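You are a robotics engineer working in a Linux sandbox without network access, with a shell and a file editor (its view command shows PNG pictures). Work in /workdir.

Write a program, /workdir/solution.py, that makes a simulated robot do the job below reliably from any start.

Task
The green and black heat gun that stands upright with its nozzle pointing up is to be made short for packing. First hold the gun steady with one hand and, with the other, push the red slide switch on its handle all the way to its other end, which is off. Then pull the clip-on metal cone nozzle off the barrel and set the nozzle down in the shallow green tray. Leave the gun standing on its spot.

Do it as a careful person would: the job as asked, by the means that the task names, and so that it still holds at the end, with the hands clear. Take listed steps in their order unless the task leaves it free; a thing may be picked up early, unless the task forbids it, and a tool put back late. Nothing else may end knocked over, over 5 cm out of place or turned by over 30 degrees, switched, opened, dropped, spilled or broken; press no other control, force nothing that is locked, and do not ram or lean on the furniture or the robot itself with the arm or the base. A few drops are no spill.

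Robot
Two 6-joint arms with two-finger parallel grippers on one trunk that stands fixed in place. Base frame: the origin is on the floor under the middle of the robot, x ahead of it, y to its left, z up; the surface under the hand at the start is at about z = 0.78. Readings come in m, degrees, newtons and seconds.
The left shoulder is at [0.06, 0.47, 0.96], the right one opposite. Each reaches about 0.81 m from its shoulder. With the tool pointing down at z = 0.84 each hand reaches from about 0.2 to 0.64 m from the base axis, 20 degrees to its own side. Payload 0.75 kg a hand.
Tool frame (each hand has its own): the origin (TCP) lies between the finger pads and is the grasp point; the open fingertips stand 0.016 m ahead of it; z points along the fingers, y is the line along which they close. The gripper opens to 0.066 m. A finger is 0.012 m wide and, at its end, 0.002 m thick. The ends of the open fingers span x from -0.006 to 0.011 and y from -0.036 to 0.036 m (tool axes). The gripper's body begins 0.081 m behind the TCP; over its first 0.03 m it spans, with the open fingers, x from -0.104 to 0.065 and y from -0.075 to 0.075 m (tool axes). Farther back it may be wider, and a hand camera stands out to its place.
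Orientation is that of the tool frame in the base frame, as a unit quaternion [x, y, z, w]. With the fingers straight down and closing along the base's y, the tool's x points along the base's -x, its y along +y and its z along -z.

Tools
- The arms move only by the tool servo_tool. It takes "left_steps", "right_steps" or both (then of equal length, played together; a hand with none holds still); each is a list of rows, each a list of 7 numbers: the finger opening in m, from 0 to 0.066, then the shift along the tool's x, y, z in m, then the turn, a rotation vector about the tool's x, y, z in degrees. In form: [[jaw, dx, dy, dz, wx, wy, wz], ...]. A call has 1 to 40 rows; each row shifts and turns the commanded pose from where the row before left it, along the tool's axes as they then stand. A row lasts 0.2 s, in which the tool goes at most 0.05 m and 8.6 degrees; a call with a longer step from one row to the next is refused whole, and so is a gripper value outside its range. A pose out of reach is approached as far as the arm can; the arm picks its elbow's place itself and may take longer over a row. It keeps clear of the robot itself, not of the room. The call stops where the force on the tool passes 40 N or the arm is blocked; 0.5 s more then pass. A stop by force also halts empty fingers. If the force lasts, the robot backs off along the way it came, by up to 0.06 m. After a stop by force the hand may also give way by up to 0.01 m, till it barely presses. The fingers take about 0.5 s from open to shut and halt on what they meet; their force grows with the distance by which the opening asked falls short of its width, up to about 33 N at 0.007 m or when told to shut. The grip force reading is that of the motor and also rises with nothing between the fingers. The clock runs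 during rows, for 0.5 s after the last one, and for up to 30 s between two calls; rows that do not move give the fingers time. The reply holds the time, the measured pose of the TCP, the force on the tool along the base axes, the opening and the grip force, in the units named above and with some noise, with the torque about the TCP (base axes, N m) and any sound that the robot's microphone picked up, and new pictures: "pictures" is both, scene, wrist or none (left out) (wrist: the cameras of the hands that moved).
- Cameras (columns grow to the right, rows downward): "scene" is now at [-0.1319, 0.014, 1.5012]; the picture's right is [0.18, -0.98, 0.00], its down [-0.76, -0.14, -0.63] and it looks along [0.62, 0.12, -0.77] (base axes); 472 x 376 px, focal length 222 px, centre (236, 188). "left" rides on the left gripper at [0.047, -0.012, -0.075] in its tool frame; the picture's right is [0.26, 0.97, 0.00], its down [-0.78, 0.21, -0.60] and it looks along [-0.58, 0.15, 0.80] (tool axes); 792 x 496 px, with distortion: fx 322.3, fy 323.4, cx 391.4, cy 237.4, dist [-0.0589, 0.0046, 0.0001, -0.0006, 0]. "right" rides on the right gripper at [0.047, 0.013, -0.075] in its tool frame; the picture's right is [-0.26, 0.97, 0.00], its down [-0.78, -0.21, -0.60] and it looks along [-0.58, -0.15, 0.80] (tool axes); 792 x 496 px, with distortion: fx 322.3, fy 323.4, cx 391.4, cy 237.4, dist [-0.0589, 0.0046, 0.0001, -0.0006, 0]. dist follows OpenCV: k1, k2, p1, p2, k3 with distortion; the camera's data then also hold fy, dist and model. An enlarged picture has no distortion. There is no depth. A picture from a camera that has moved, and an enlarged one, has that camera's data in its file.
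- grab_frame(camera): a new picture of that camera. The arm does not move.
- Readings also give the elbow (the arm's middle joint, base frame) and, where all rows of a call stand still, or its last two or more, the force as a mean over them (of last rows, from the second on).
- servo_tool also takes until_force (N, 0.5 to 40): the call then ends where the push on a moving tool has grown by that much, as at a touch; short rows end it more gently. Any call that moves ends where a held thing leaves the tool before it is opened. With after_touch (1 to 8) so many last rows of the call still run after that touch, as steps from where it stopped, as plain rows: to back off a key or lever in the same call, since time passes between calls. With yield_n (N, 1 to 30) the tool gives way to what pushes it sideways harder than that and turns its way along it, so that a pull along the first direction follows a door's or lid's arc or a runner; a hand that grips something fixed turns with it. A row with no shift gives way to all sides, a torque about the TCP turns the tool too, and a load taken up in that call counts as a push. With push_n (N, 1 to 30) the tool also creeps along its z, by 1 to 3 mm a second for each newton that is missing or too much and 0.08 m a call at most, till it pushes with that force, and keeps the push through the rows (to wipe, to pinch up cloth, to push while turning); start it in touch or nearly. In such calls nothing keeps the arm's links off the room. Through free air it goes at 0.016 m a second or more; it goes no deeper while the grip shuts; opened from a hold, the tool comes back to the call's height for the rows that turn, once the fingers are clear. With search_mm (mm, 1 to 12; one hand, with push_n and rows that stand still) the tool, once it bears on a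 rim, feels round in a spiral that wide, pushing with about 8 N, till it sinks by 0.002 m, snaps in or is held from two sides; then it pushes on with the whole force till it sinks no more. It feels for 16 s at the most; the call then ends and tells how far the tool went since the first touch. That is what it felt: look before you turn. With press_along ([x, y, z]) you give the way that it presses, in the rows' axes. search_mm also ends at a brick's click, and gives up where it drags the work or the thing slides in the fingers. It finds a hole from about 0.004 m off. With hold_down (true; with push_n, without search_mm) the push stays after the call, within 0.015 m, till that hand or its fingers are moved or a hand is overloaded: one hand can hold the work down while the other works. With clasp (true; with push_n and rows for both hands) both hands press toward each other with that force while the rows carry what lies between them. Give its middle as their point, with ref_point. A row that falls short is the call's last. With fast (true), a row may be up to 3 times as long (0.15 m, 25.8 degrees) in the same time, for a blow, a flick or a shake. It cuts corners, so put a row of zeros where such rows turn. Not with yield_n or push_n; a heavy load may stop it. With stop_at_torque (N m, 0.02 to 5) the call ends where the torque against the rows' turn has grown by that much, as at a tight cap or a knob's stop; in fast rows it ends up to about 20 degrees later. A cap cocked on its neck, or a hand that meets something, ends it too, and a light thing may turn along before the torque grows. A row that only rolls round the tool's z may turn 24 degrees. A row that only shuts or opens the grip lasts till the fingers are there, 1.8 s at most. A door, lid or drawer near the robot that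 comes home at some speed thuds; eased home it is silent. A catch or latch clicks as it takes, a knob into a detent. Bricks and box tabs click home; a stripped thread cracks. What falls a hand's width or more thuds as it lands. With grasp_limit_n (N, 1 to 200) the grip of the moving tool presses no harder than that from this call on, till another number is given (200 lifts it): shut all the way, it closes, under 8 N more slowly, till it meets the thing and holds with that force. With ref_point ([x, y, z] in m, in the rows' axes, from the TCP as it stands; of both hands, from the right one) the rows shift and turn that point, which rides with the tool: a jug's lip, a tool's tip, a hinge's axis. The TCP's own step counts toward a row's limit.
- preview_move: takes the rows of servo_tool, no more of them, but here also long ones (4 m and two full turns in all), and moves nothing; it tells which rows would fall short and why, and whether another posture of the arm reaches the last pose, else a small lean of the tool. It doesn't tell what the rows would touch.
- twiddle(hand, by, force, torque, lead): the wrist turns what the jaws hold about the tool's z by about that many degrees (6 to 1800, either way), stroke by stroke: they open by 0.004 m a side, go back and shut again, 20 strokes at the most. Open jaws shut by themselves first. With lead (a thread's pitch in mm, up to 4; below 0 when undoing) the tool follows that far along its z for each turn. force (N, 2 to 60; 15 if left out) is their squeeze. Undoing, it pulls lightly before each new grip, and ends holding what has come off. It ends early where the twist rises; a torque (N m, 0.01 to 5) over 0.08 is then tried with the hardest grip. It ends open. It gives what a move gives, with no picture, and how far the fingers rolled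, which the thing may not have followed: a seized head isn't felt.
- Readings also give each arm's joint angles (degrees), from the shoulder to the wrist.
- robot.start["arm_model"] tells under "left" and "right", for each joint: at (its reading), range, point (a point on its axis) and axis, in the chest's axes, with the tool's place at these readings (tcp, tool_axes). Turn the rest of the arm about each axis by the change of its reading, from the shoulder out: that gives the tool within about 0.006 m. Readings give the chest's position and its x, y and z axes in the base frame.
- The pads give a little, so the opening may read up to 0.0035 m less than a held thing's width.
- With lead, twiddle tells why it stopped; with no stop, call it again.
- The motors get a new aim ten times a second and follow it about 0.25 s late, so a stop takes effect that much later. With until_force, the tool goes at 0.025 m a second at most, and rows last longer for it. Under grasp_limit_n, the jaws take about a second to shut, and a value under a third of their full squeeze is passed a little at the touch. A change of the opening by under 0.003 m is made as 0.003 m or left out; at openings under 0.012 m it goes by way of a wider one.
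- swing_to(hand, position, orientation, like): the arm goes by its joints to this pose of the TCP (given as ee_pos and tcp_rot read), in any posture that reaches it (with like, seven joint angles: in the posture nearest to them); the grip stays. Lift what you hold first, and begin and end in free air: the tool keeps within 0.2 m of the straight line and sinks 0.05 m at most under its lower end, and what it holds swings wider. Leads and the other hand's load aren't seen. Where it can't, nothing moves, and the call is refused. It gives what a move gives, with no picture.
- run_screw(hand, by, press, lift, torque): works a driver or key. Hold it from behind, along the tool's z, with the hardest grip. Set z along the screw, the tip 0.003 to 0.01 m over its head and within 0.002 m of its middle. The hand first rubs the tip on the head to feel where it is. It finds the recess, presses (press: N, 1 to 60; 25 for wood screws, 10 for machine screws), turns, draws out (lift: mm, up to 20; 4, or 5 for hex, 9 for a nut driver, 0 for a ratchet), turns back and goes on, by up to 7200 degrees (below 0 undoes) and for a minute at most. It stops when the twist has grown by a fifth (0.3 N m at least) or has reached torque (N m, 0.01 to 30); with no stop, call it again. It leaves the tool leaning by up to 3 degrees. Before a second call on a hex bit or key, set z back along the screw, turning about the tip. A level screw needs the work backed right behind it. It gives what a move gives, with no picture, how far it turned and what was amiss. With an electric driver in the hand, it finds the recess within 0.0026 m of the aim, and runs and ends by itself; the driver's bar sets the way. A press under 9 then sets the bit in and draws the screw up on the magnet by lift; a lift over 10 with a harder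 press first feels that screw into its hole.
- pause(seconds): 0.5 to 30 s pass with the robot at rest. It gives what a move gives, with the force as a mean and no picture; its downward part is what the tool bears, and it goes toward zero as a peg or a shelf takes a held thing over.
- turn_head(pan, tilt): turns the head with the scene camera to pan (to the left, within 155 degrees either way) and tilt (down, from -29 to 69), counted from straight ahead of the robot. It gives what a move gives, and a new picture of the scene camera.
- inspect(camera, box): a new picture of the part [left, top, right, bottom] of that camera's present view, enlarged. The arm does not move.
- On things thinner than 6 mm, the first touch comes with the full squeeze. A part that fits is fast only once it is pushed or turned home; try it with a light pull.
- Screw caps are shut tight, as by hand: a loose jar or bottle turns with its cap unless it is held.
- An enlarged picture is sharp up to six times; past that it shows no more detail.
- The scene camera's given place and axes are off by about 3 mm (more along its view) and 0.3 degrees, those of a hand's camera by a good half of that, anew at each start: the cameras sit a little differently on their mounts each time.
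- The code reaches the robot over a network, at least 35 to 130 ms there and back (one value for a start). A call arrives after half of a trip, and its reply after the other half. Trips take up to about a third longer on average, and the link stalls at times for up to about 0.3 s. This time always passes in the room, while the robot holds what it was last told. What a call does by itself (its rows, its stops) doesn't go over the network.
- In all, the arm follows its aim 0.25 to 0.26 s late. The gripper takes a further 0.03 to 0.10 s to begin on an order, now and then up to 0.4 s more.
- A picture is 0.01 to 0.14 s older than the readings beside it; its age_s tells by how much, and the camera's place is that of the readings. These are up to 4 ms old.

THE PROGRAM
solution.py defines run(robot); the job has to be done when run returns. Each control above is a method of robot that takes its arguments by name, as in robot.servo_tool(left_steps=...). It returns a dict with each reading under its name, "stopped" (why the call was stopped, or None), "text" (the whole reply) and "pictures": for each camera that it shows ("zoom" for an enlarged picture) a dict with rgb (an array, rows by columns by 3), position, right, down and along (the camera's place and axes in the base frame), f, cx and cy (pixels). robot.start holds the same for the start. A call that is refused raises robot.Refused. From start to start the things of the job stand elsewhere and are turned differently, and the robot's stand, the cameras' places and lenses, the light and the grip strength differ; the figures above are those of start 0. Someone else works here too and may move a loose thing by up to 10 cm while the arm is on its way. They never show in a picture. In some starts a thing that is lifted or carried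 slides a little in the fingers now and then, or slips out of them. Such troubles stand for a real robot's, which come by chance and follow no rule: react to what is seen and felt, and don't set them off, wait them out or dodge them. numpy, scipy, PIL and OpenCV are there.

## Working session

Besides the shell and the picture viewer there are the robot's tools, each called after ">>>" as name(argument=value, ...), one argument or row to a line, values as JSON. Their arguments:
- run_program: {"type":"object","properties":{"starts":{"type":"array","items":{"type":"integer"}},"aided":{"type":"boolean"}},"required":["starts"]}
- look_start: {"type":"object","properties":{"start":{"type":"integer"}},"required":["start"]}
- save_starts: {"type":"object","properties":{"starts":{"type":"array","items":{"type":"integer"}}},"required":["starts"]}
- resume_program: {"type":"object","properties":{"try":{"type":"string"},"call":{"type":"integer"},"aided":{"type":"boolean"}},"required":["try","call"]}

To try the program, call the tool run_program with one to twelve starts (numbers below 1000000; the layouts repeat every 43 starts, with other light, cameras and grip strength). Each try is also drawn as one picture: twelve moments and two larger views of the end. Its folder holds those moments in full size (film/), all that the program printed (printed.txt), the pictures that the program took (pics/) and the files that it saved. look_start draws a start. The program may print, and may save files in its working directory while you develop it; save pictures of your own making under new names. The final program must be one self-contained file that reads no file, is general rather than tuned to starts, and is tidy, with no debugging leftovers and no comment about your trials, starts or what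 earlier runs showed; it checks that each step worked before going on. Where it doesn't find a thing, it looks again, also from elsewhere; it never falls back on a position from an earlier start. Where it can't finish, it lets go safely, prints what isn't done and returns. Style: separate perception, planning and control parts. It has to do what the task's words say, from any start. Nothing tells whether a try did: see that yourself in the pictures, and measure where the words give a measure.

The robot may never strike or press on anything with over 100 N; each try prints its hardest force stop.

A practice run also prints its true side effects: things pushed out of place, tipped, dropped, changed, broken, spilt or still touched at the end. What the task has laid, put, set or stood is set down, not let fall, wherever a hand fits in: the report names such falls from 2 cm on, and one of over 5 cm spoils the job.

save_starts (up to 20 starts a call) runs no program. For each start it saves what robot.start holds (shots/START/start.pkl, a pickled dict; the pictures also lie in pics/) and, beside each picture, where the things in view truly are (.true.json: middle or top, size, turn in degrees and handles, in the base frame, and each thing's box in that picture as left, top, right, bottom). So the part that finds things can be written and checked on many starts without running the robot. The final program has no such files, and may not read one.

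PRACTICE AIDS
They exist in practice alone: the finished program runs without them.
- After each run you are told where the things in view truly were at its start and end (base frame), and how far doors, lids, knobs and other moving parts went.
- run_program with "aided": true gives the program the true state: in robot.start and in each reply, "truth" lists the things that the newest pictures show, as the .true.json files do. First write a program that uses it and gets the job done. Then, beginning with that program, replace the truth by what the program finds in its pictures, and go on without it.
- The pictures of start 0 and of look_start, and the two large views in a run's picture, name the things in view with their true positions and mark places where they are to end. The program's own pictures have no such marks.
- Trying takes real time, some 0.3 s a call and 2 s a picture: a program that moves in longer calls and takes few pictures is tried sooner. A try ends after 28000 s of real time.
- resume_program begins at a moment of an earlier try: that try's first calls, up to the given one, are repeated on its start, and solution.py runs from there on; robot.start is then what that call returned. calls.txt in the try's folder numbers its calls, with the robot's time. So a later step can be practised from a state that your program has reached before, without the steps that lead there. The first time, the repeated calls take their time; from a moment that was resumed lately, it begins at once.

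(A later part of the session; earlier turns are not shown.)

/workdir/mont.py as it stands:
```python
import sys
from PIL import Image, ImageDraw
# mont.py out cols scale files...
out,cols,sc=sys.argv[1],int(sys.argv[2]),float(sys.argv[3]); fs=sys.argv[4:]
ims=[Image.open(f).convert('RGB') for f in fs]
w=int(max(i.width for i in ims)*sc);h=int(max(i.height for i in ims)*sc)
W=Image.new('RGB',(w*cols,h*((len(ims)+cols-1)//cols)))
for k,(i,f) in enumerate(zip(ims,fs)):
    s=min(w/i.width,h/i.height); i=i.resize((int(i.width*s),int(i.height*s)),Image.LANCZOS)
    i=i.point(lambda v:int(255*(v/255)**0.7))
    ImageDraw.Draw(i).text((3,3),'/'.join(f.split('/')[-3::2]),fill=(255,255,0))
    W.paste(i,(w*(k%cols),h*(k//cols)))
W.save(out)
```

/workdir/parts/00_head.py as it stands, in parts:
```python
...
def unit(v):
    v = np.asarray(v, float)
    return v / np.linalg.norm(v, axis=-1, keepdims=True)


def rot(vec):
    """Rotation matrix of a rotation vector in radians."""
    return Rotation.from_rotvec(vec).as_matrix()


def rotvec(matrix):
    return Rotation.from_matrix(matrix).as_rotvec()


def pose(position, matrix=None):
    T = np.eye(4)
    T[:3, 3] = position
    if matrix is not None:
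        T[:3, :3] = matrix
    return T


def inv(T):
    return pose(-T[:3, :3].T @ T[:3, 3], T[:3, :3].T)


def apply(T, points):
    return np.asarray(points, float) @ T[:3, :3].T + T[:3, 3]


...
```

>>> run_program(
  starts=[0],
  aided=true,
)

```text
start 0: the program ran to its end; ended at 24 s after 27 calls; force stops 0; side effects: none; picture: runs/005_start0/film.png
truly, at the start (base frame, m): standing heat gun middle [0.431, -0.027, 0.906], turned -74.0 degrees; standing heat gun switch middle [0.42, -0.03, 0.868], slid to 0.016 (shut 0.0, open 0.016); clip-on cone nozzle middle [0.493, -0.009, 1.046], turned -74.0 degrees; passed tray top [0.36, 0.246, 0.784], turned 5.0 degrees; passed tray middle [0.36, 0.246, 0.795], turned 5.0 degrees
truly, at the end (base frame, m): standing heat gun middle [0.431, -0.027, 0.906], turned -74.0 degrees; standing heat gun switch middle [0.42, -0.03, 0.868], slid to 0.016 (shut 0.0, open 0.016); clip-on cone nozzle middle [0.493, -0.009, 1.046], turned -74.0 degrees; passed tray top [0.36, 0.246, 0.784], turned 5.0 degrees; passed tray middle [0.36, 0.246, 0.795], turned 5.0 degrees; parts tray middle [0.39, -0.419, 0.84], turned 89.0 degrees
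truly, parts that move: standing heat gun switch slides from 0 (shut) to 16 (open) mm: 16 at the start, 16 to 16 on the way, 16 at the end
swing       left t=3.7 pos [0.426  0.1221 0.9294] err mm [ 0.9 -1.1 -0.5] deg [ 0.4 -0.2 -0. ] F [-0.2 -1.6  4.2] tq [0.16, -0.2, 0.35] w 0.0659 0.1 q [  31.   16.  112. -100.  -34.   73.] 
swing       left t=5.3 pos [0.4788 0.041  1.0272] err mm [-0.8  3.3 -8.1] deg [0.5 0.6 0.2] F [-15.4  10.7  -2.1] tq [-0.1, -0.24, 0.27] w 0.0659 0.3 q [  36.   23.   80. -132.  -42.  116.] 
swing       right t=9.6 pos [ 0.4396 -0.1426  0.9281] err mm [ 0.5  1.8 -1.8] deg [ 0.  -0.1 -0.2] F [0.1 2.2 3.6] tq [-0.06, -0.1, -0.4] w 0.0659 0.2 q [  26.   18.  109. -106.  -43.   72.] 
swing       right t=11.1 pos [ 0.4842 -0.0592  1.026 ] err mm [-0.4 -2.4 -9.3] deg [-0.6  0.5 -0.2] F [-15.4  -9.6  -3.6] tq [0.16, -0.19, -0.27] w 0.0659 0.1 q [  32.   24.   78. -129.  -49.  108.] 
go          left t=12.7 pos [0.4656 0.0962 1.0593] err mm [  3.8  -3.7 -23. ] deg [1.2 2.1 0.2] F [ 14.1 -10.8  -0.4] tq [-0.15, -0.17, 0.33] w 0.0659 0.0 q [  31.   14.   86. -132.  -48.  115.] 
go          right t=14.1 pos [ 0.4775 -0.1176  1.0617] err mm [  4.2   2.9 -20.6] deg [-1.2  1.6  0.1] F [16.5 10.5  1.4] tq [0.19, -0.17, -0.3] w 0.0659 0.0 q [  26.   17.   82. -129.  -57.  107.] 
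swing       left t=16.1 pos [0.3032 0.1777 1.1118] err mm [ 3.2 -2.3 -8.2] deg [ 0.8  0.8 -0.1] F [11.6 -5.2  1. ] tq [-0.13, -0.04, -0.32] w 0.0659 0.0 q [ 40. -29. 139. -69. -21.  64.] 
swing       right t=19.0 pos [ 0.2829 -0.1173  1.0902] err mm [ 2.9  2.7 -9.8] deg [-1.3  0.4  0.1] F [10.4  9.7 -0.9] tq [0.23, -0.27, 0.17] w 0.0659 0.1 q [ 56. -20. 136. -16. -16.  95.] 
go          left t=21.3 pos [0.3024 0.1786 1.1104] err mm [ 2.4 -1.4 -9.6] deg [1.  0.8 0.1] F [ 8.1 -4.9 -1.6] tq [-0.26, 0.01, -0.31] w 0.0 25.8 q [ 40. -29. 139. -69. -21.  63.] 
go          right t=23.4 pos [ 0.2824 -0.1183  1.0896] err mm [  2.4   1.7 -10.4] deg [-1.2  0.7 -0.1] F [ 9.   9.  -3.5] tq [0.26, -0.18, 0.1] w 0.0 25.6 q [ 56. -20. 137. -16. -15.  94.]
```

```bash
cd /workdir; ls runs/005_start0/pics/*.png | xargs -n1 basename | tr '\n' ' '; python3 mont.py m1.png 2 1 $(ls runs/005_start0/pics/*zoom.png)
```

```text
000_left.png 000_right.png 000_scene.png 002_left.png 003_zoom.png 006_left.png 007_zoom.png 009_right.png 010_zoom.png 013_right.png 014_zoom.png 020_scene.png 021_zoom.png 022_zoom.png 023_left.png 024_right.png 026_left.png 027_zoom.png 029_right.png 030_zoom.png 
```

View /workdir/m1.png

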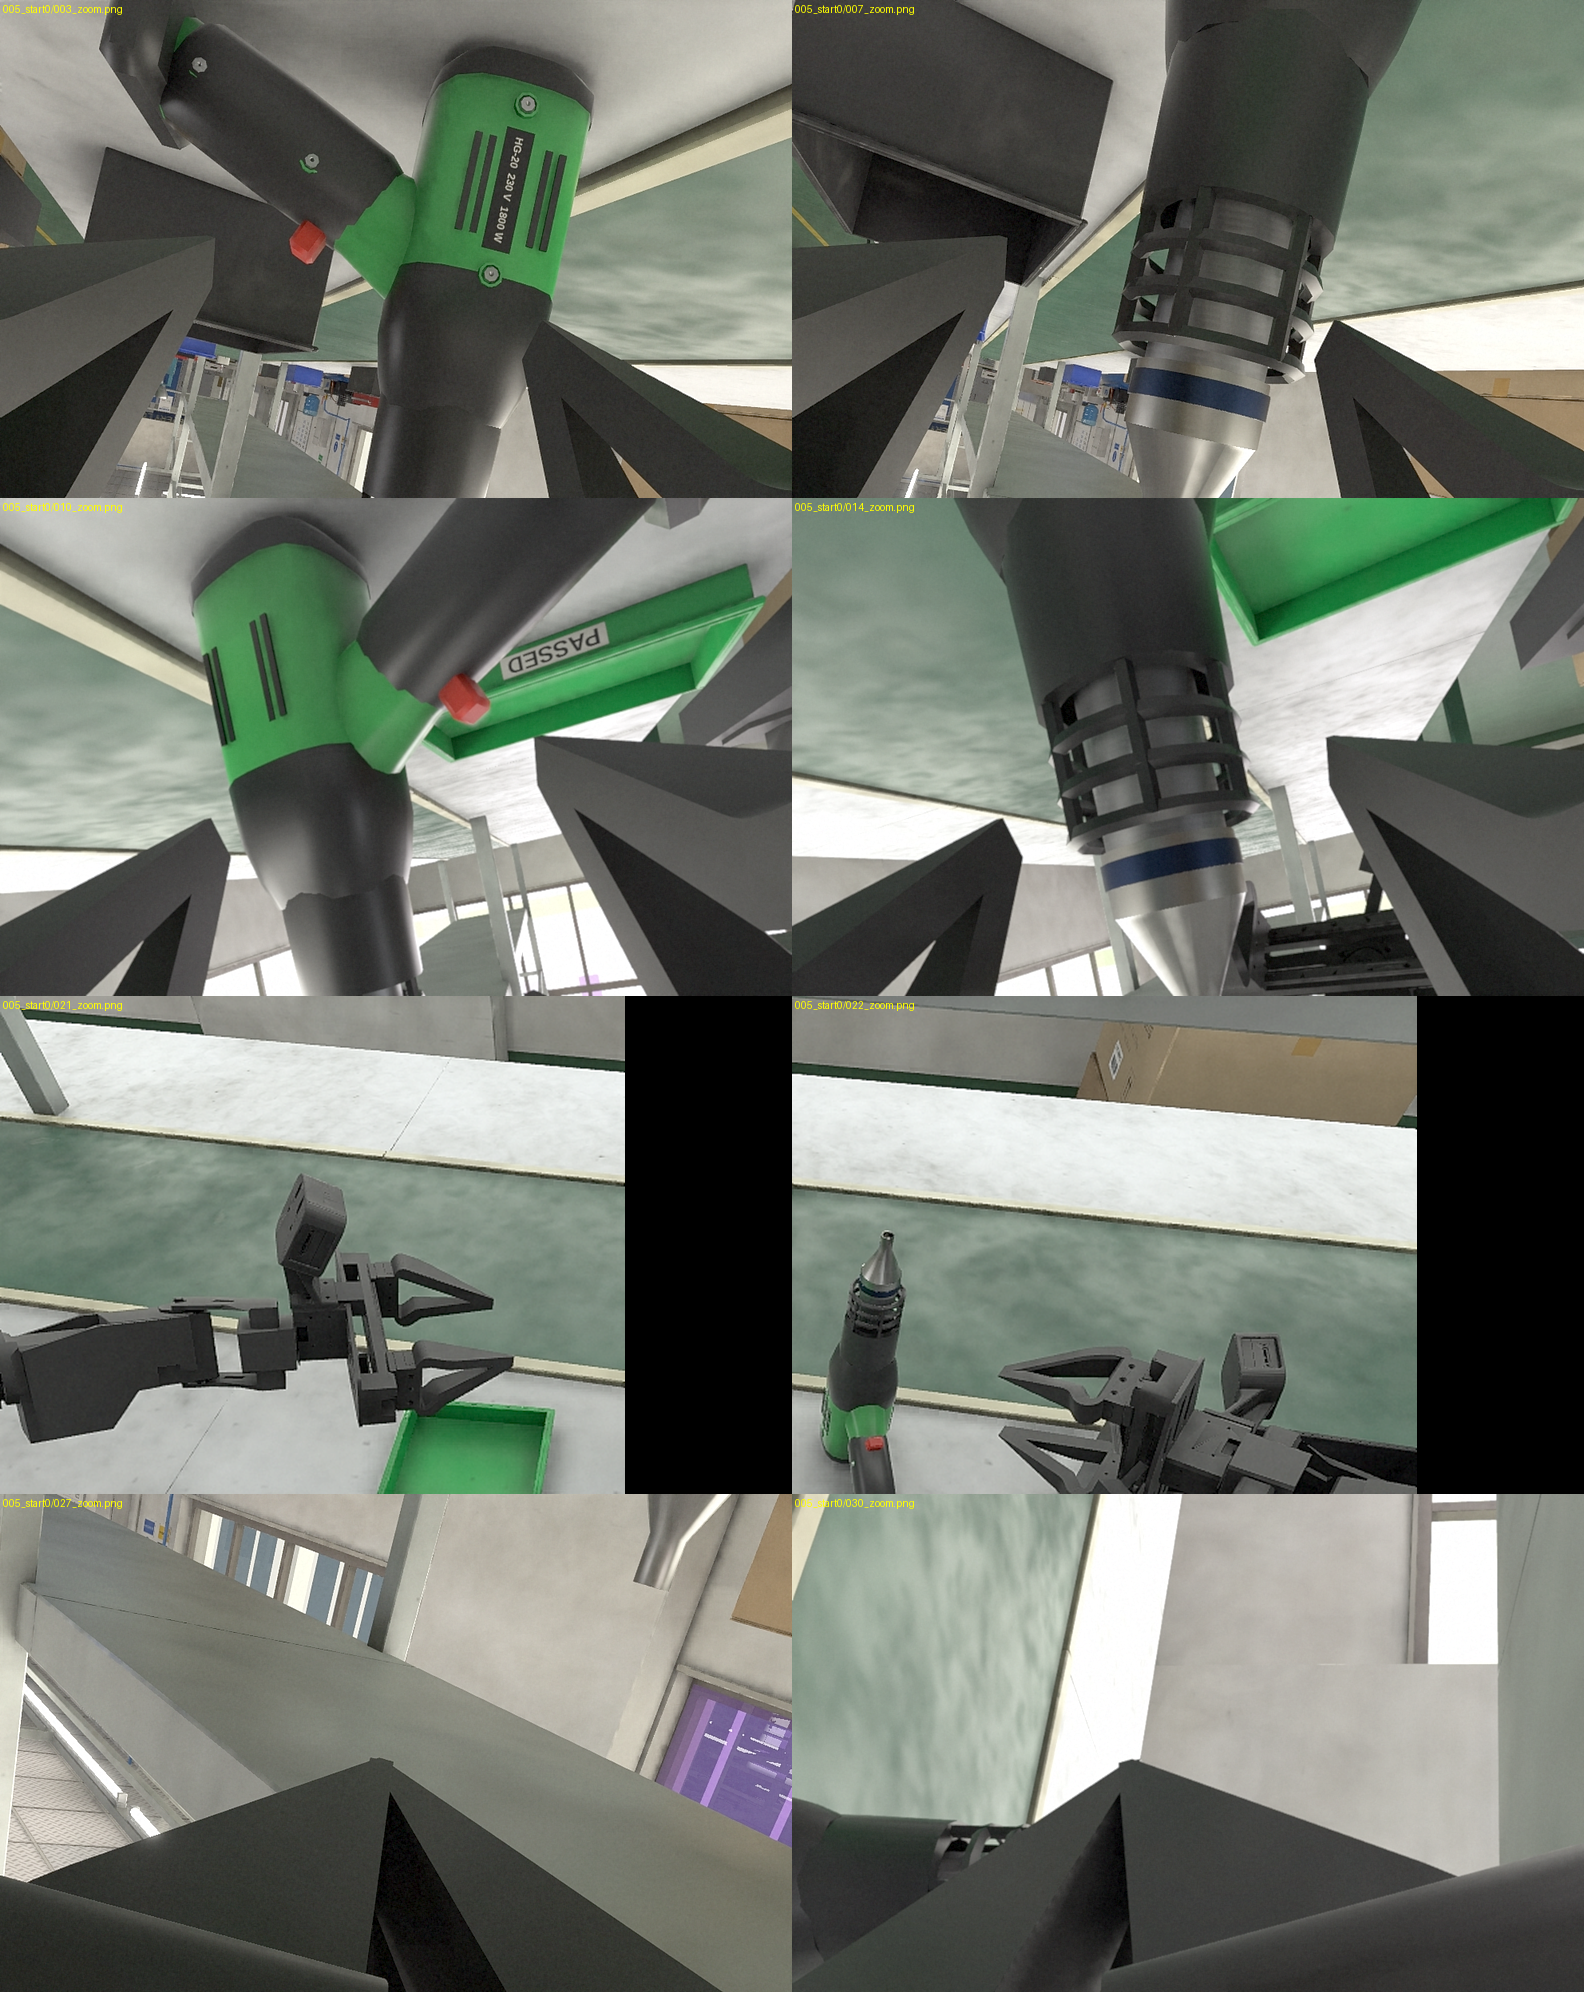

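```bash
cd /workdir; cat > exp/model0.py <<'E'
import json,glob,pickle
from PIL import Image
BLACK,GREEN,RED,BLUE,METAL,CAGE=1,2,3,4,5,6
class Cam:
    def __init__(s,pic):
        s.rgb=np.asarray(pic['rgb']); s.fx=pic['f']; s.fy=pic.get('fy',pic['f']); s.c=np.array([pic['cx'],pic['cy']])
        R=np.column_stack([pic['right'],pic['down'],pic['along']]); u,_,vt=np.linalg.svd(R)
        s.T=pose(pic['position'],u@vt); s.dist=np.array(pic.get('dist',np.zeros(5)),float)
    def project(s,p):
        z=np.maximum(p[...,2],1e-3); x,y=p[...,0]/z,p[...,1]/z; r2=np.minimum(x*x+y*y,4.0); k1,k2,p1,p2,k3=s.dist
        g=1+r2*(k1+r2*(k2+r2*k3))
        return np.stack([s.fx*(x*g+2*p1*x*y+p2*(r2+2*x*x)),s.fy*(y*g+p1*(r2+2*y*y)+2*p2*x*y)],-1)+s.c-PIXOFF
PIXOFF=0.5
def load(fn):
    j=json.load(open(fn.replace('.png','.json'))); j['rgb']=np.array(Image.open(fn).convert('RGB')); return Cam(j)
P0=dict(bx=.035,by=.033,bn=2.6,z1=.014,z2=.098,z3=.125,z4=.155,bx0=.031,by0=.029,bx2=.036,by2=.034,bx3=.035,by3=.033,r4=.027,z5=.195,r5=.026,z6=.232,r6=.026,
  rt=.017,n0=.236,nb0=.239,nb1=.247,n1=.254,rn=.0185,n2=.282,rs=.006,rs2=.0055,n3=.296,
  sx=.076,sz=.088,slope=.411,sl=.007,sw=.008,sh=.007,sc=.003,
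  hz=.077,hw0=.018,hh0=.022,hw1=.019,hh1=.023,hw2=.017,hh2=.021,hg=.058,he=.148,hn=2.4,hs=.411,
  fx=.152,fz=.032,ft=.007,fw=.034,fh=.03,fc=.004)
def ring(a,b,n,k=24):
    t=np.arange(k)*2*np.pi/k; c,s=np.cos(t),np.sin(t); r=(np.abs(c)**n+np.abs(s)**n)**(-1/n)
    return np.column_stack([a*r*c,b*r*s])
def loft(sections,colours,T=np.eye(4)):
    k=len(sections[0][1]); V=np.vstack([np.c_[xy,np.full(k,z)] for z,xy in sections]+[[0,0,sections[0][0]],[0,0,sections[-1][0]]])
    F=[];C=[];n=len(sections)
    for i in range(n-1):
        for j in range(k):
            a,b=i*k+j,i*k+(j+1)%k
            F+=[(a,b,b+k),(a,b+k,a+k)];C+=[colours[i]]*2
    for j in range(k):
        F+=[(n*k,(j+1)%k,j),(n*k+1,(n-1)*k+j,(n-1)*k+(j+1)%k)];C+=[colours[0],colours[-1]]
    return apply(T,V),np.array(F),np.array(C)
def octo(a,b,c): return np.array([[a,b-c],[a-c,b],[c-a,b],[-a,b-c],[-a,c-b],[c-a,-b],[a-c,-b],[a,c-b]])
def cbox(a,b,h,c,col,T):
    return loft([(-h,octo(a-c,b-c,1e-5)),(c-h,octo(a,b,c)),(h-c,octo(a,b,c)),(h,octo(a-c,b-c,1e-5))],[col]*3,T)
def parts(p):
    g=type('P',(),p); o=lambda r:ring(r,r,2)
    body=loft([(0,ring(g.bx0,g.by0,g.bn)),(g.z1,ring(g.bx,g.by,g.bn)),(g.z2,ring(g.bx2,g.by2,g.bn)),(g.z3,ring(g.bx3,g.by3,2.3)),(g.z4,o(g.r4)),(g.z5,o(g.r5)),(g.z6,o(g.r6))],[BLACK,GREEN,BLACK,BLACK,BLACK,CAGE])
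    noz=loft([(g.z6,o(g.rt)),(g.n0,o(g.rn)),(g.nb0,o(g.rn)),(g.nb1,o(g.rn)),(g.n1,o(g.rn)),(g.n2,o(g.rs)),(g.n3,o(g.rs2))],[METAL,METAL,BLUE,METAL,METAL,METAL])
    Rh=rot([0,np.pi/2+g.hs,0]); Th=pose([0,0,g.hz+0.02*np.tan(g.hs)],Rh)
    hand=loft([(.02,ring(g.hh0,g.hw0,g.hn)),(g.hg,ring(g.hh0,g.hw0,g.hn)),(.11,ring(g.hh1,g.hw1,g.hn)),(g.he,ring(g.hh2,g.hw2,g.hn))],[GREEN,BLACK,BLACK],Th)
    foot=cbox(g.fh,g.fw,g.ft,g.fc,BLACK,pose([g.fx,0,g.fz],Rh))
    sw=cbox(g.sl,g.sw,g.sh,g.sc,RED,pose([g.sx,0,g.sz],rot([0,g.slope,0])))
    return [body,noz,hand,foot,sw]
def merge(ps):
    V=np.vstack([p[0] for p in ps]); off=np.cumsum([0]+[len(p[0]) for p in ps])
    return V,np.vstack([p[1]+o for p,o in zip(ps,off)]),np.concatenate([p[2] for p in ps]),np.concatenate([[i]*len(p[1]) for i,p in enumerate(ps)])
def edges_of(F):
    d={}
    for i,f in enumerate(F):
        for a,b in ((f[0],f[1]),(f[1],f[2]),(f[2],f[0])): d.setdefault((min(a,b),max(a,b)),[]).append(i)
    return np.array(list(d.keys())),np.array(list(d.values()))
V0,F,C,PART=merge(parts(P0)); E,EF=edges_of(F)
def contour(V,cam,M,spacing=5):
    """M: gun in camera frame. returns edge idx, t, class a (inside), class b"""
    Q=apply(M,V); n=np.cross(Q[F[:,1]]-Q[F[:,0]],Q[F[:,2]]-Q[F[:,0]]); front=np.sum(n*Q[F[:,0]],1)<0
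    fa,fb=front[EF[:,0]],front[EF[:,1]]
    sel=np.where(((fa!=fb)|(fa&fb&(C[EF[:,0]]!=C[EF[:,1]])))&(Q[E,2].min(1)>0.02))[0]
    uv=cam.project(Q); L=np.linalg.norm(uv[E[sel,0]]-uv[E[sel,1]],axis=1); k=np.clip(np.round(L/spacing),1,30).astype(int)
    ei=np.repeat(sel,k); t=np.concatenate([(np.arange(m)+.5)/m for m in k])
    X=Q[E[ei,0]]*(1-t[:,None])+Q[E[ei,1]]*t[:,None]
    u=cam.project(X); h,w=cam.rgb.shape[:2]; ok=(u[:,0]>3)&(u[:,0]<w-4)&(u[:,1]>3)&(u[:,1]<h-4)
    ei,t,X=ei[ok],t[ok],X[ok]
    ff=np.where(front)[0]; A,B,Cc=Q[F[ff,0]],Q[F[ff,1]],Q[F[ff,2]]
    ins=(X@np.cross(A,B).T<=0)&(X@np.cross(B,Cc).T<=0)&(X@np.cross(Cc,A).T<=0)
    s=np.sum(n[ff]*A,1)/(X@n[ff].T-1e-18)
    hid=(ins&(s<1-0.002/np.linalg.norm(X,axis=1)[:,None])&(s>0)).any(1)
    ei,t=ei[~hid],t[~hid]
    fin=np.where(fa[ei],EF[ei,0],EF[ei,1]); fo=np.where(fa[ei],EF[ei,1],EF[ei,0])
    d=uv[E[ei,1]]-uv[E[ei,0]]; nrm=unit(np.c_[d[:,1],-d[:,0]]+1e-9)
    cen=uv[F[fin]].mean(1)-uv[E[ei,0]]; nrm*=np.where(np.sum(nrm*cen,1)>0,-1,1)[:,None]
    return ei,t,nrm,C[fin],np.where(front[fo],C[fo],0),PART[fin]
def pts(V,ei,t): return V[E[ei,0]]*(1-t[:,None])+V[E[ei,1]]*t[:,None]
def draw(cam,V,M,im=None,col=(255,255,0)):
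    im=(255*(cam.rgb/255.)**0.7).astype(np.uint8) if im is None else im
    ei,t,*_=contour(V,cam,M,3); 
    for u in cam.project(apply(M,pts(V,ei,t))): im[int(round(u[1])),int(round(u[0]))]=col
    return im
def gun_truth(things):
    tr={t['name']:t for t in things}; n=tr['clip-on cone nozzle']['centre']; yaw=np.radians(tr['standing heat gun']['yaw']-90)
    return pose([n[0],n[1],0.78],rot([0,0,yaw]))
G0=pose([0.493,-0.009,0.78],rot([0,0,np.radians(-164)]))
def montage(ims,cols,fn):
    h=max(i.shape[0] for i in ims);w=max(i.shape[1] for i in ims)
    W=np.zeros((h*((len(ims)+cols-1)//cols),w*cols,3),np.uint8)
    for k,i in enumerate(ims): W[h*(k//cols):h*(k//cols)+i.shape[0],w*(k%cols):w*(k%cols)+i.shape[1]]=i
    Image.fromarray(W).save(fn)
E
cat > exp/t1.py <<'E'
fs=['runs/004_start0/pics/028_zoom.png','runs/004_start0/pics/036_left.png','runs/004_start0/pics/044_right.png','runs/005_start0/pics/003_zoom.png','runs/005_start0/pics/007_zoom.png','runs/005_start0/pics/010_zoom.png']
ims=[]
for f in fs:
    c=load(f); ims.append(draw(c,V0,inv(c.T)@G0))
montage(ims,2,'m1.png')
E
cat parts/00_head.py exp/model0.py exp/t1.py > /tmp/t.py; python3 /tmp/t.py
```

```text
(no output)
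```

View /workdir/m1.png

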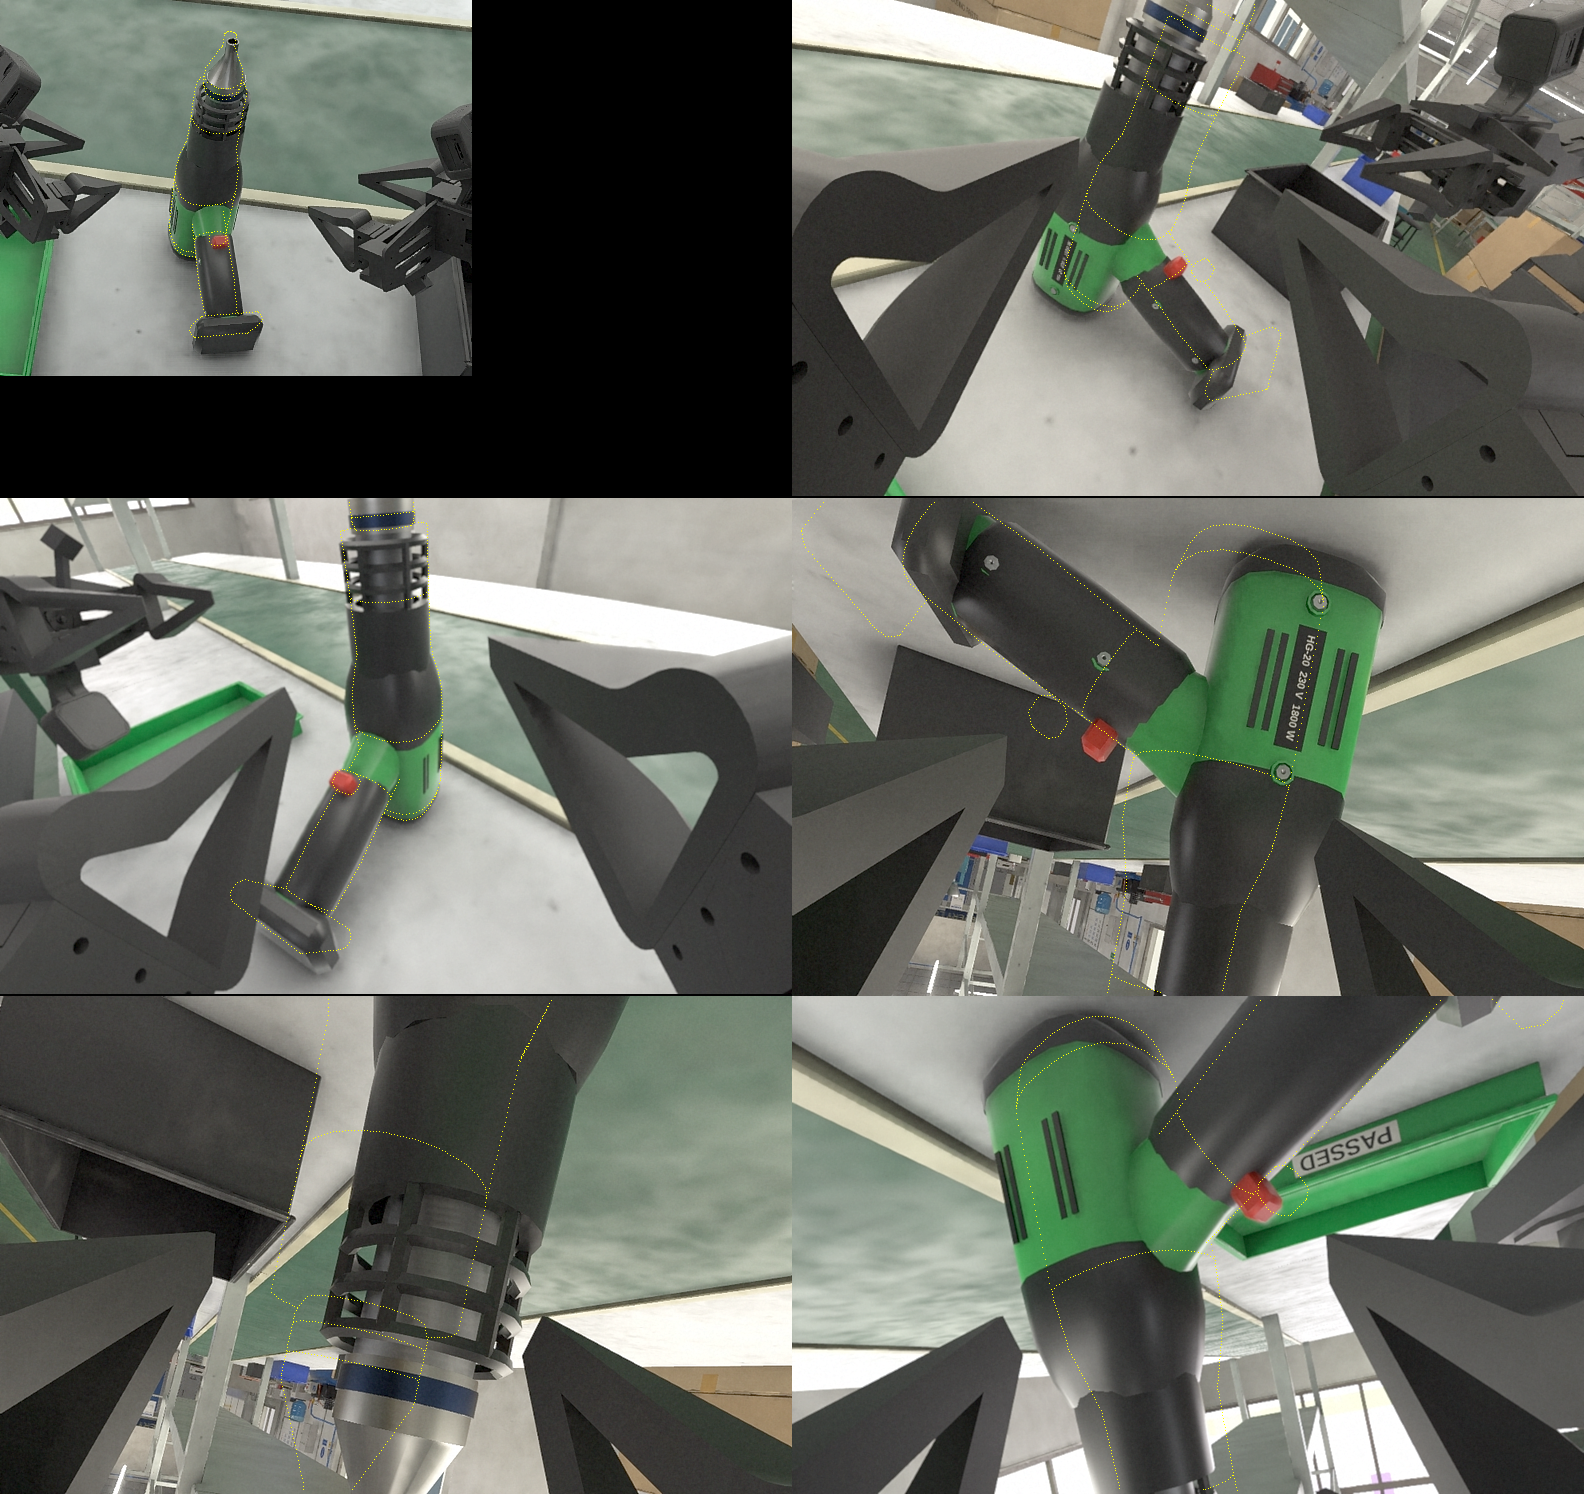

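```bash
cd /workdir; cat > exp/t2.py <<'E'
def grid(im):
    im=im.copy()
    for x in range(0,im.shape[1],50): im[:,x]=im[:,x]//2+np.array([0,100,100],np.uint8); cv2.putText(im,str(x),(x+2,10),0,0.35,(255,255,0))
    for y in range(0,im.shape[0],50): im[y]=im[y]//2+np.array([0,100,100],np.uint8); cv2.putText(im,str(y),(2,y+10),0,0.35,(255,255,0))
    return im
fs=['runs/004_start0/pics/036_left.png','runs/005_start0/pics/026_left.png']
montage([grid((255*(load(f).rgb/255.)**0.55).astype(np.uint8)) for f in fs],2,'m1.png')
E
cat parts/00_head.py exp/model0.py exp/t2.py > /tmp/t.py; python3 /tmp/t.py
```

```text
(no output)
```

View /workdir/m1.png

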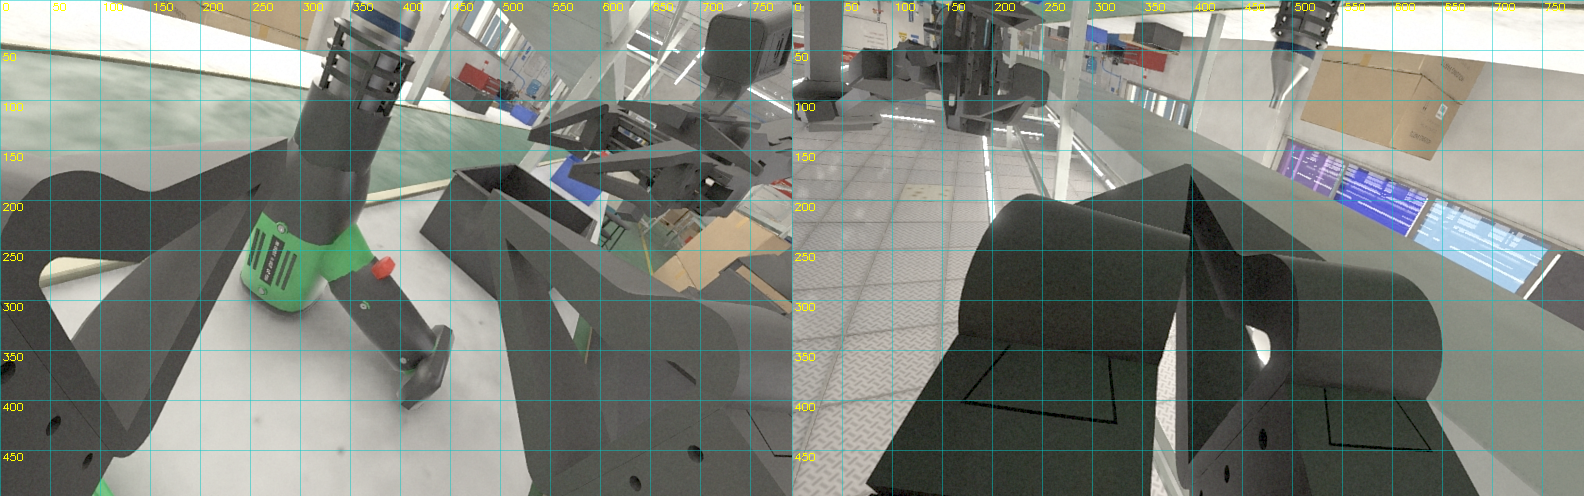

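```bash
cd /workdir; cat > exp/t3.py <<'E'
np.set_printoptions(precision=4,suppress=True)
s=pickle.load(open('shots/0/start.pkl','rb'))
T=pose(s['left_ee_pos'],Rotation.from_quat(s['left_tcp_rot']).as_matrix()); c=Cam(s['pictures']['left']); M=inv(T)@c.T
print(M)
K=np.array([[c.fx,0,c.c[0]],[0,c.fy,c.c[1]],[0,0,1]])
def hit(u,y):
    p=cv2.undistortPoints(np.array([[u]],float),K,c.dist)[0,0]; d=M[:3,:3]@[*p,1]; return M[:3,3]+d*(y-M[1,3])/d[1]
for u in [(287,137),(287,167),(260,185),(150,430),(125,457),(150,191),(80,171),(30,190),(0,235),(40,275),(133,260)]: print(u,hit(u,-0.033))
for u in [(497,189),(484,218),(507,238),(530,480),(640,293),(700,305),(737,350),(725,405)]: print(u,hit(u,0.033))
for st in (1,5,9,13):
  s=pickle.load(open(f'shots/{st}/start.pkl','rb'))
  for h in ('left','right'):
    T=pose(s[h+'_ee_pos'],Rotation.from_quat(s[h+'_tcp_rot']).as_matrix()); c=Cam(s['pictures'][h]); M=inv(T)@c.T
    print(st,h,M[:3,3],M[:3,2],c.fx,c.c,c.rgb.shape,s['pictures']['scene']['f'],s['pictures']['scene']['rgb'].shape)
E
cat parts/00_head.py exp/model0.py exp/t3.py > /tmp/t.py; python3 /tmp/t.py
```

```text
[[ 0.2553 -0.7752 -0.5778  0.0475]
 [ 0.9669  0.2049  0.1523 -0.013 ]
 [ 0.0003 -0.5976  0.8018 -0.076 ]
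 [ 0.      0.      0.      1.    ]]
(287, 137) [ 0.0111 -0.033   0.0103]
(287, 167) [ 0.0005 -0.033   0.0133]
(260, 185) [ 0.0078 -0.033  -0.0118]
(150, 430) [-0.0048 -0.033  -0.0585]
(125, 457) [-0.0017 -0.033  -0.0629]
(150, 191) [ 0.0265 -0.033  -0.0477]
(80, 171) [ 0.0324 -0.033  -0.055 ]
(30, 190) [ 0.033  -0.033  -0.0591]
(0, 235) [ 0.0315 -0.033  -0.0619]
(40, 275) [ 0.0272 -0.033  -0.0609]
(133, 260) [ 0.021  -0.033  -0.0523]
(497, 189) [0.0082 0.033  0.0171]
(484, 218) [-0.0027  0.033   0.0159]
(507, 238) [ 0.0029  0.033  -0.0027]
(530, 480) [-0.0183  0.033  -0.0556]
(640, 293) [ 0.0231  0.033  -0.0429]
(700, 305) [ 0.0285  0.033  -0.05  ]
(737, 350) [ 0.0281  0.033  -0.0565]
(725, 405) [ 0.0229  0.033  -0.0603]
1 left [ 0.0474 -0.0129 -0.0761] [-0.5772  0.1528  0.8022] 322.3 [391.4 237.4] (496, 792, 3) 186.0 (376, 472, 3)
1 right [ 0.0479  0.0122 -0.0747] [-0.577  -0.152   0.8025] 322.3 [391.4 237.4] (496, 792, 3) 186.0 (376, 472, 3)
5 left [ 0.0467 -0.0129 -0.0759] [-0.5763  0.1536  0.8027] 322.3 [391.4 237.4] (496, 792, 3) 179.6 (376, 472, 3)
5 right [ 0.0469  0.0121 -0.075 ] [-0.577  -0.1527  0.8024] 322.3 [391.4 237.4] (496, 792, 3) 179.6 (376, 472, 3)
9 left [ 0.0478 -0.0132 -0.0764] [-0.5769  0.1527  0.8025] 322.3 [391.4 237.4] (496, 792, 3) 229.5 (376, 472, 3)
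9 right [ 0.0471  0.0123 -0.0751] [-0.5762 -0.1533  0.8028] 322.3 [391.4 237.4] (496, 792, 3) 229.5 (376, 472, 3)
13 left [ 0.0472 -0.0118 -0.0763] [-0.5754  0.1538  0.8033] 322.3 [391.4 237.4] (496, 792, 3) 230.6 (376, 472, 3)
13 right [ 0.0471  0.0129 -0.0749] [-0.5763 -0.1515  0.8031] 322.3 [391.4 237.4] (496, 792, 3) 230.6 (376, 472, 3)
```

```bash
cd /workdir; cat > exp/fit0.py <<'E'
CH={'l':np.array([-1,-1,-1])/3.,RED:np.array([1,-.5,-.5]),GREEN:np.array([-.5,1,-.5]),BLUE:np.array([-1.5,0,1.5])}
def weights(ci,co):
    W=np.zeros((len(ci),3)); 
    for i,(a,b) in enumerate(zip(ci,co)):
        for k in (RED,BLUE,GREEN):
            if a==k: W[i]=CH[k];break
            if b==k: W[i]=-CH[k];break
        else:
            if b==0: W[i]=CH['l']
    return W
def finger_mask(cam,Tc,w):
    """Tc camera in tool frame"""
    m=np.zeros(cam.rgb.shape[:2],np.uint8)
    st=[(0.018,-0.004,0.012,0.004),(-0.04,-0.017,0.026,0.022),(-0.05,-0.02,0.034,0.025),(-0.07,-0.022,0.034,0.025)]
    for sg in (1,-1):
        for a,b in zip(st[:-1],st[1:]):
            P=np.array([[x,sg*(w/2+y),z] for z,x0,x1,t in (a,b) for x in np.linspace(x0,x1,3) for y in (-0.002,t)])
            u=cam.project(apply(inv(Tc),P)); cv2.fillConvexPoly(m,cv2.convexHull(np.clip(u,-3000,3000).astype(np.int32)),1)
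    return m>0
def search(cam,V,M,rng,mask):
    ei,t,nrm,ci,co,part=contour(V,cam,M,5)
    W=weights(ci,co); u=cam.project(apply(M,pts(V,ei,t)))
    s=np.arange(-rng-1.5,rng+1.6,0.5); P=u[:,None]+s[None,:,None]*nrm[:,None]
    tan=np.c_[-nrm[:,1],nrm[:,0]]
    prof=sum(cv2.remap(cam.f32,*(np.float32(P+k*tan[:,None]).transpose(2,0,1).copy()),cv2.INTER_LINEAR,borderMode=cv2.BORDER_REPLICATE) for k in (-1.5,0,1.5))/3
    sig=np.einsum('nsk,nk->ns',prof,W); d=(sig[:,:-4]-sig[:,4:])/(prof.mean((1,2))[:,None]+20)
    d=np.where((ci==METAL)[:,None]&(co==0)[:,None],np.abs(d),d); s=s[2:-2]
    k=np.argmax((d*np.exp(-0.5*(s/rng)**2))[:,1:-1],1)+1; i=np.arange(len(k))
    a,b,c=d[i,k-1],d[i,k],d[i,k+1]; off=s[k]+0.5*np.clip(0.5*(a-c)/(a-2*b+c-1e-9),-1,1)
    h,w=mask.shape; q=u+off[:,None]*nrm; ui=np.clip(np.round(q).astype(int),0,[w-1,h-1])
    ok=(b>0.06)&(b>=a)&(b>=c)&~mask[ui[:,1],ui[:,0]]
    wt=np.minimum(b/0.2,1)*np.where(ci==CAGE,0.5,1)*np.where((ci==RED)|(ci==BLUE)|(co==BLUE),1.5,1)
    return ei[ok],t[ok],nrm[ok],q[ok],wt[ok]
def delta(x,c): return pose(c+x[3:]-rot(x[:3])@c,rot(x[:3]))
def refine(cam,V,M,mask,rngs,sig=(0.07,0.01)):
    M0=M.copy(); x=np.zeros(6); c=np.array([0,0,0.0])
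    for rng in rngs:
        ei,t,n,q,w=search(cam,V,delta(x,c)@M0,rng,mask); X=apply(M0,pts(V,ei,t))
        def res(x):
            r=np.sum((cam.project(apply(delta(x,c),X))-q)*n,1)/(rng/4)
            return np.r_[w*np.sign(r)*np.sqrt(np.log1p(r*r)),x[:3]/sig[0],x[3:]/sig[1]]
        x=least_squares(res,x,x_scale=[.05]*3+[.01]*3,max_nfev=15).x
    return delta(x,c)@M0
def coarse(cam,V,M,mask,R):
    ei,t,nrm,ci,co,part=contour(V,cam,M,8); W=weights(ci,co); u=cam.project(apply(M,pts(V,ei,t)))
    b=cv2.GaussianBlur(cam.f32,(0,0),4); b=b/(b.mean(2,keepdims=True)+20); h,w=mask.shape
    b=np.pad(b,((200,200),(200,200),(0,0)),'edge'); lum=np.pad(np.log(cv2.GaussianBlur(cam.f32,(0,0),4).mean(2)+20),200,'edge'); mk=np.pad(~mask,200)
    g=np.arange(-R,R+1,3); S=np.zeros((len(g),len(g)))
    for p,n,wv,c in zip(u,nrm,W,ci):
        if c in (METAL,) or not wv.any(): continue
        a=np.round(p-5*n).astype(int)+200; o=np.round(p+5*n).astype(int)+200
        ia,io=np.ix_(a[1]+g,a[0]+g),np.ix_(o[1]+g,o[0]+g)
        d=(lum[io]-lum[ia])*0.5 if abs(wv.sum()+1)<1e-6 else (b[ia]-b[io])@wv
        S+=np.clip(d/0.25,-0.3,1)*(mk[ia]&mk[io])*(3 if c in(RED,BLUE) else 1)
    j,i=np.unravel_index(S.argmax(),S.shape); X=apply(M,pts(V,ei,t)).mean(0); u0=cam.project(X)
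    ray=lambda u:unit([*((u-cam.c)/cam.fx),1])
    return pose([0,0,0],rot(np.cross(ray(u0),ray(u0+[g[i],g[j]]))))@M
E
cat > exp/t4.py <<'E'
np.set_printoptions(precision=4,suppress=True,linewidth=150)
import os
s=pickle.load(open('shots/0/start.pkl','rb')); TC={}
for h in ('left','right'):
    TC[h]=inv(pose(s[h+'_ee_pos'],Rotation.from_quat(s[h+'_tcp_rot']).as_matrix()))@Cam(s['pictures'][h]).T
a='runs/004_start0/pics/';b='runs/005_start0/pics/'
fs=[(a+'028_zoom.png',None)]+[(a+f'{k:03d}_left.png','left') for k in (31,33,36)]+[(a+f'{k:03d}_right.png','right') for k in (39,41,44)]+[(b+'003_zoom.png','left'),(b+'007_zoom.png','left'),(b+'010_zoom.png','right'),(b+'014_zoom.png','right'),(b+'006_left.png','left'),(b+'002_left.png','left'),(b+'009_right.png','right'),(b+'022_zoom.png',None)]
G1=pose([0.41,-0.187,0.78],rot([0,0,np.radians(-93)]))
fs+=[('runs/003_start1/pics/001_zoom.png',None),('runs/003_start1/pics/003_zoom.png','right')]
P=dict(P0); P.update(fx=.158,fz=.03,fs=0.0,ft=.008,fh=.03,fw=.032,hg=.052)
import types
_src=parts
def parts2(p):
    ps=_src(p); g=type('P',(),p); ps[3]=cbox(g.fh,g.fw,g.ft,g.fc,BLACK,pose([g.fx,0,g.fz],rot([0,np.pi/2+g.fs,0]))); return ps
Vof=lambda p:merge(parts2(p))[0]
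V=Vof(P); views=[]
for f,h in fs:
    c=load(f); c.f32=cv2.GaussianBlur(np.float32(c.rgb),(0,0),0.7); G=G1 if 'start1' in f else G0
    mask=finger_mask(c,TC[h],0.066) if h else np.zeros(c.rgb.shape[:2],bool)
    M=inv(c.T)@G; M=coarse(c,V,M,mask,90 if h else 15); M=refine(c,V,M,mask,(16,12,8,6,4,4),(0.07,0.012) if h else (0.006,0.004))
    views.append([c,mask,M,inv(c.T)@G,h,f])
keys=[k for k in P if k not in('slope',)]
sg=np.array([0.5 if k in('bn','hn') else 0.1 if k in('hs','fs') else 0.0004 if k in('sx','sz','n3') else 0.004 for k in keys]); p0=np.array([P[k] for k in keys]); p=p0.copy()
for it,rng in enumerate((8,8,6,6,4,4,3,3)):
    V=Vof({**P,**dict(zip(keys,p))}); obs=[search(c,V,M,rng,m) for c,m,M,*_ in views]
    dV=[(Vof({**P,**dict(zip(keys,p+np.eye(len(p))[i]*1e-5))})-V)/1e-5 for i in range(len(p))]
    n=len(p)+6*len(views); dx=np.zeros(n); Js=[];rs=[];ws=[]
    for k,((c,m,M,Mr,h,f),(ei,t,nr,q,w)) in enumerate(zip(views,obs)):
        r=lambda M,V:np.sum((c.project(apply(M,pts(V,ei,t)))-q)*nr,1); r0=r(M,V); J=np.zeros((len(r0),n))
        for i in range(len(p)): J[:,i]=(r(M,V+dV[i]*1e-5)-r0)/1e-5
        for i in range(6): J[:,len(p)+6*k+i]=(r(delta(np.eye(6)[i]*1e-5,np.zeros(3))@M,V)-r0)/1e-5
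        Js.append(J);rs.append(r0);ws.append(w)
    J=np.vstack(Js);r=np.concatenate(rs);w=np.concatenate(ws)
    S=np.r_[sg,np.concatenate([[.07]*3+[.012]*3 if v[4] else [.006]*3+[.004]*3 for v in views])]
    x0=np.r_[p-p0,np.concatenate([np.r_[rotvec((v[2]@inv(v[3]))[:3,:3]),(v[2]@inv(v[3]))[:3,3]] for v in views])]
    for _ in range(8):
        e=r+J@dx; ww=0.3*w**2/(1+(e/(rng/4))**2)
        dx=np.linalg.solve(J.T@(J*ww[:,None])+np.diag(S**-2.),-J.T@(ww*r)-x0/S**2)
    p+=dx[:len(p)]
    for k,v in enumerate(views): v[2]=delta(dx[len(p)+6*k:][:6],np.zeros(3))@v[2]
    print(it,np.median(np.abs(e)))
P.update(zip(keys,p)); print({k:round(float(v),4) for k,v in P.items()}); pickle.dump(P,open('shape.pkl','wb'))
V=Vof(P)
for c,m,M,Mr,h,f in views:
    G=c.T@Mr; Tt=G@inv(M)
    if h:
        A_,B_=Tt@inv(TC[h]),c.T@inv(TC[h]); print(f[-24:],h,'tcp err mm',np.round(1000*(A_[:3,3]-B_[:3,3]),1),'deg',np.round(np.degrees(rotvec(A_[:3,:3]@B_[:3,:3].T)),1))
ims=[draw(v[0],V,v[2]) for v in views]
montage([ims[i] for i in (3,6,7,8,9,5)],2,'m1.png')
E
cat parts/00_head.py exp/model0.py exp/fit0.py exp/t4.py > /tmp/t.py; time python3 /tmp/t.py
```

```text
0 0.6357448317738315
1 0.5052484557807727
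2 0.396812354591465
3 0.36927457286298915
4 0.29788865994750435
5 0.29381181369376214
6 0.2263195130963344
7 0.2247820023630752
{'bx': 0.0361, 'by': 0.0364, 'bn': 3.2233, 'z1': 0.0146, 'z2': 0.0939, 'z3': 0.123, 'z4': 0.1547, 'bx0': 0.0305, 'by0': 0.0324, 'bx2': 0.036, 'by2': 0.0359, 'bx3': 0.0364, 'by3': 0.0402, 'r4': 0.0291, 'z5': 0.195, 'r5': 0.0279, 'z6': 0.2285, 'r6': 0.027, 'rt': 0.0165, 'n0': 0.2372, 'nb0': 0.2383, 'nb1': 0.245, 'n1': 0.2518, 'rn': 0.0194, 'n2': 0.2792, 'rs': 0.0063, 'rs2': 0.0045, 'n3': 0.2956, 'sx': 0.0761, 'sz': 0.0886, 'slope': 0.411, 'sl': 0.006, 'sw': 0.0081, 'sh': 0.0072, 'sc': 0.0022, 'hz': 0.0799, 'hw0': 0.0197, 'hh0': 0.0238, 'hw1': 0.0207, 'hh1': 0.0243, 'hw2': 0.0194, 'hh2': 0.0225, 'hg': 0.0541, 'he': 0.1513, 'hn': 2.6477, 'hs': 0.397, 'fx': 0.1548, 'fz': 0.0245, 'ft': 0.0109, 'fw': 0.0355, 'fh': 0.026, 'fc': 0.0065, 'fs': -0.0024}
start0/pics/031_left.png left tcp err mm [-8.6 -7.3  4.1] deg [-1.3 -1.3 -1.7]
start0/pics/033_left.png left tcp err mm [-5.5 -6.3  2.5] deg [-1.7 -2.5 -1.3]
start0/pics/036_left.png left tcp err mm [-13.5  -7.    5.8] deg [-1.3 -1.  -2.4]
tart0/pics/039_right.png right tcp err mm [-4.6  1.8  3.7] deg [-0.3 -0.8  0.1]
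tart0/pics/041_right.png right tcp err mm [-3.5  1.1  1.9] deg [ 0.2 -1.5  0.1]
tart0/pics/044_right.png right tcp err mm [-3.2 -3.9  2.8] deg [-0.  -1.6 -0.5]
start0/pics/003_zoom.png left tcp err mm [-16.1  -4.6  -2.2] deg [ 0.4  0.9 -2.6]
start0/pics/007_zoom.png left tcp err mm [-13.2  -0.4  -7. ] deg [ 1.5  0.9 -4.1]
start0/pics/010_zoom.png right tcp err mm [-7.7 -0.6  1.7] deg [-0.  -0.4  1.3]
start0/pics/014_zoom.png right tcp err mm [-6.4 -0.6 -1. ] deg [-0.  -0.1  2. ]
start0/pics/006_left.png left tcp err mm [-14.   -0.7  -7. ] deg [ 1.7  1.  -3.4]
start0/pics/002_left.png left tcp err mm [-15.6  -4.4  -2.3] deg [ 0.4  0.9 -2.8]
tart0/pics/009_right.png right tcp err mm [-8.1 -1.1  1.5] deg [ 0.1 -0.3  1.2]
start1/pics/003_zoom.png right tcp err mm [3.1 1.1 2.5] deg [ 1.5  1.8 -1.3]
real	0m6.678s
user	0m9.477s
sys	0m0.249s
```

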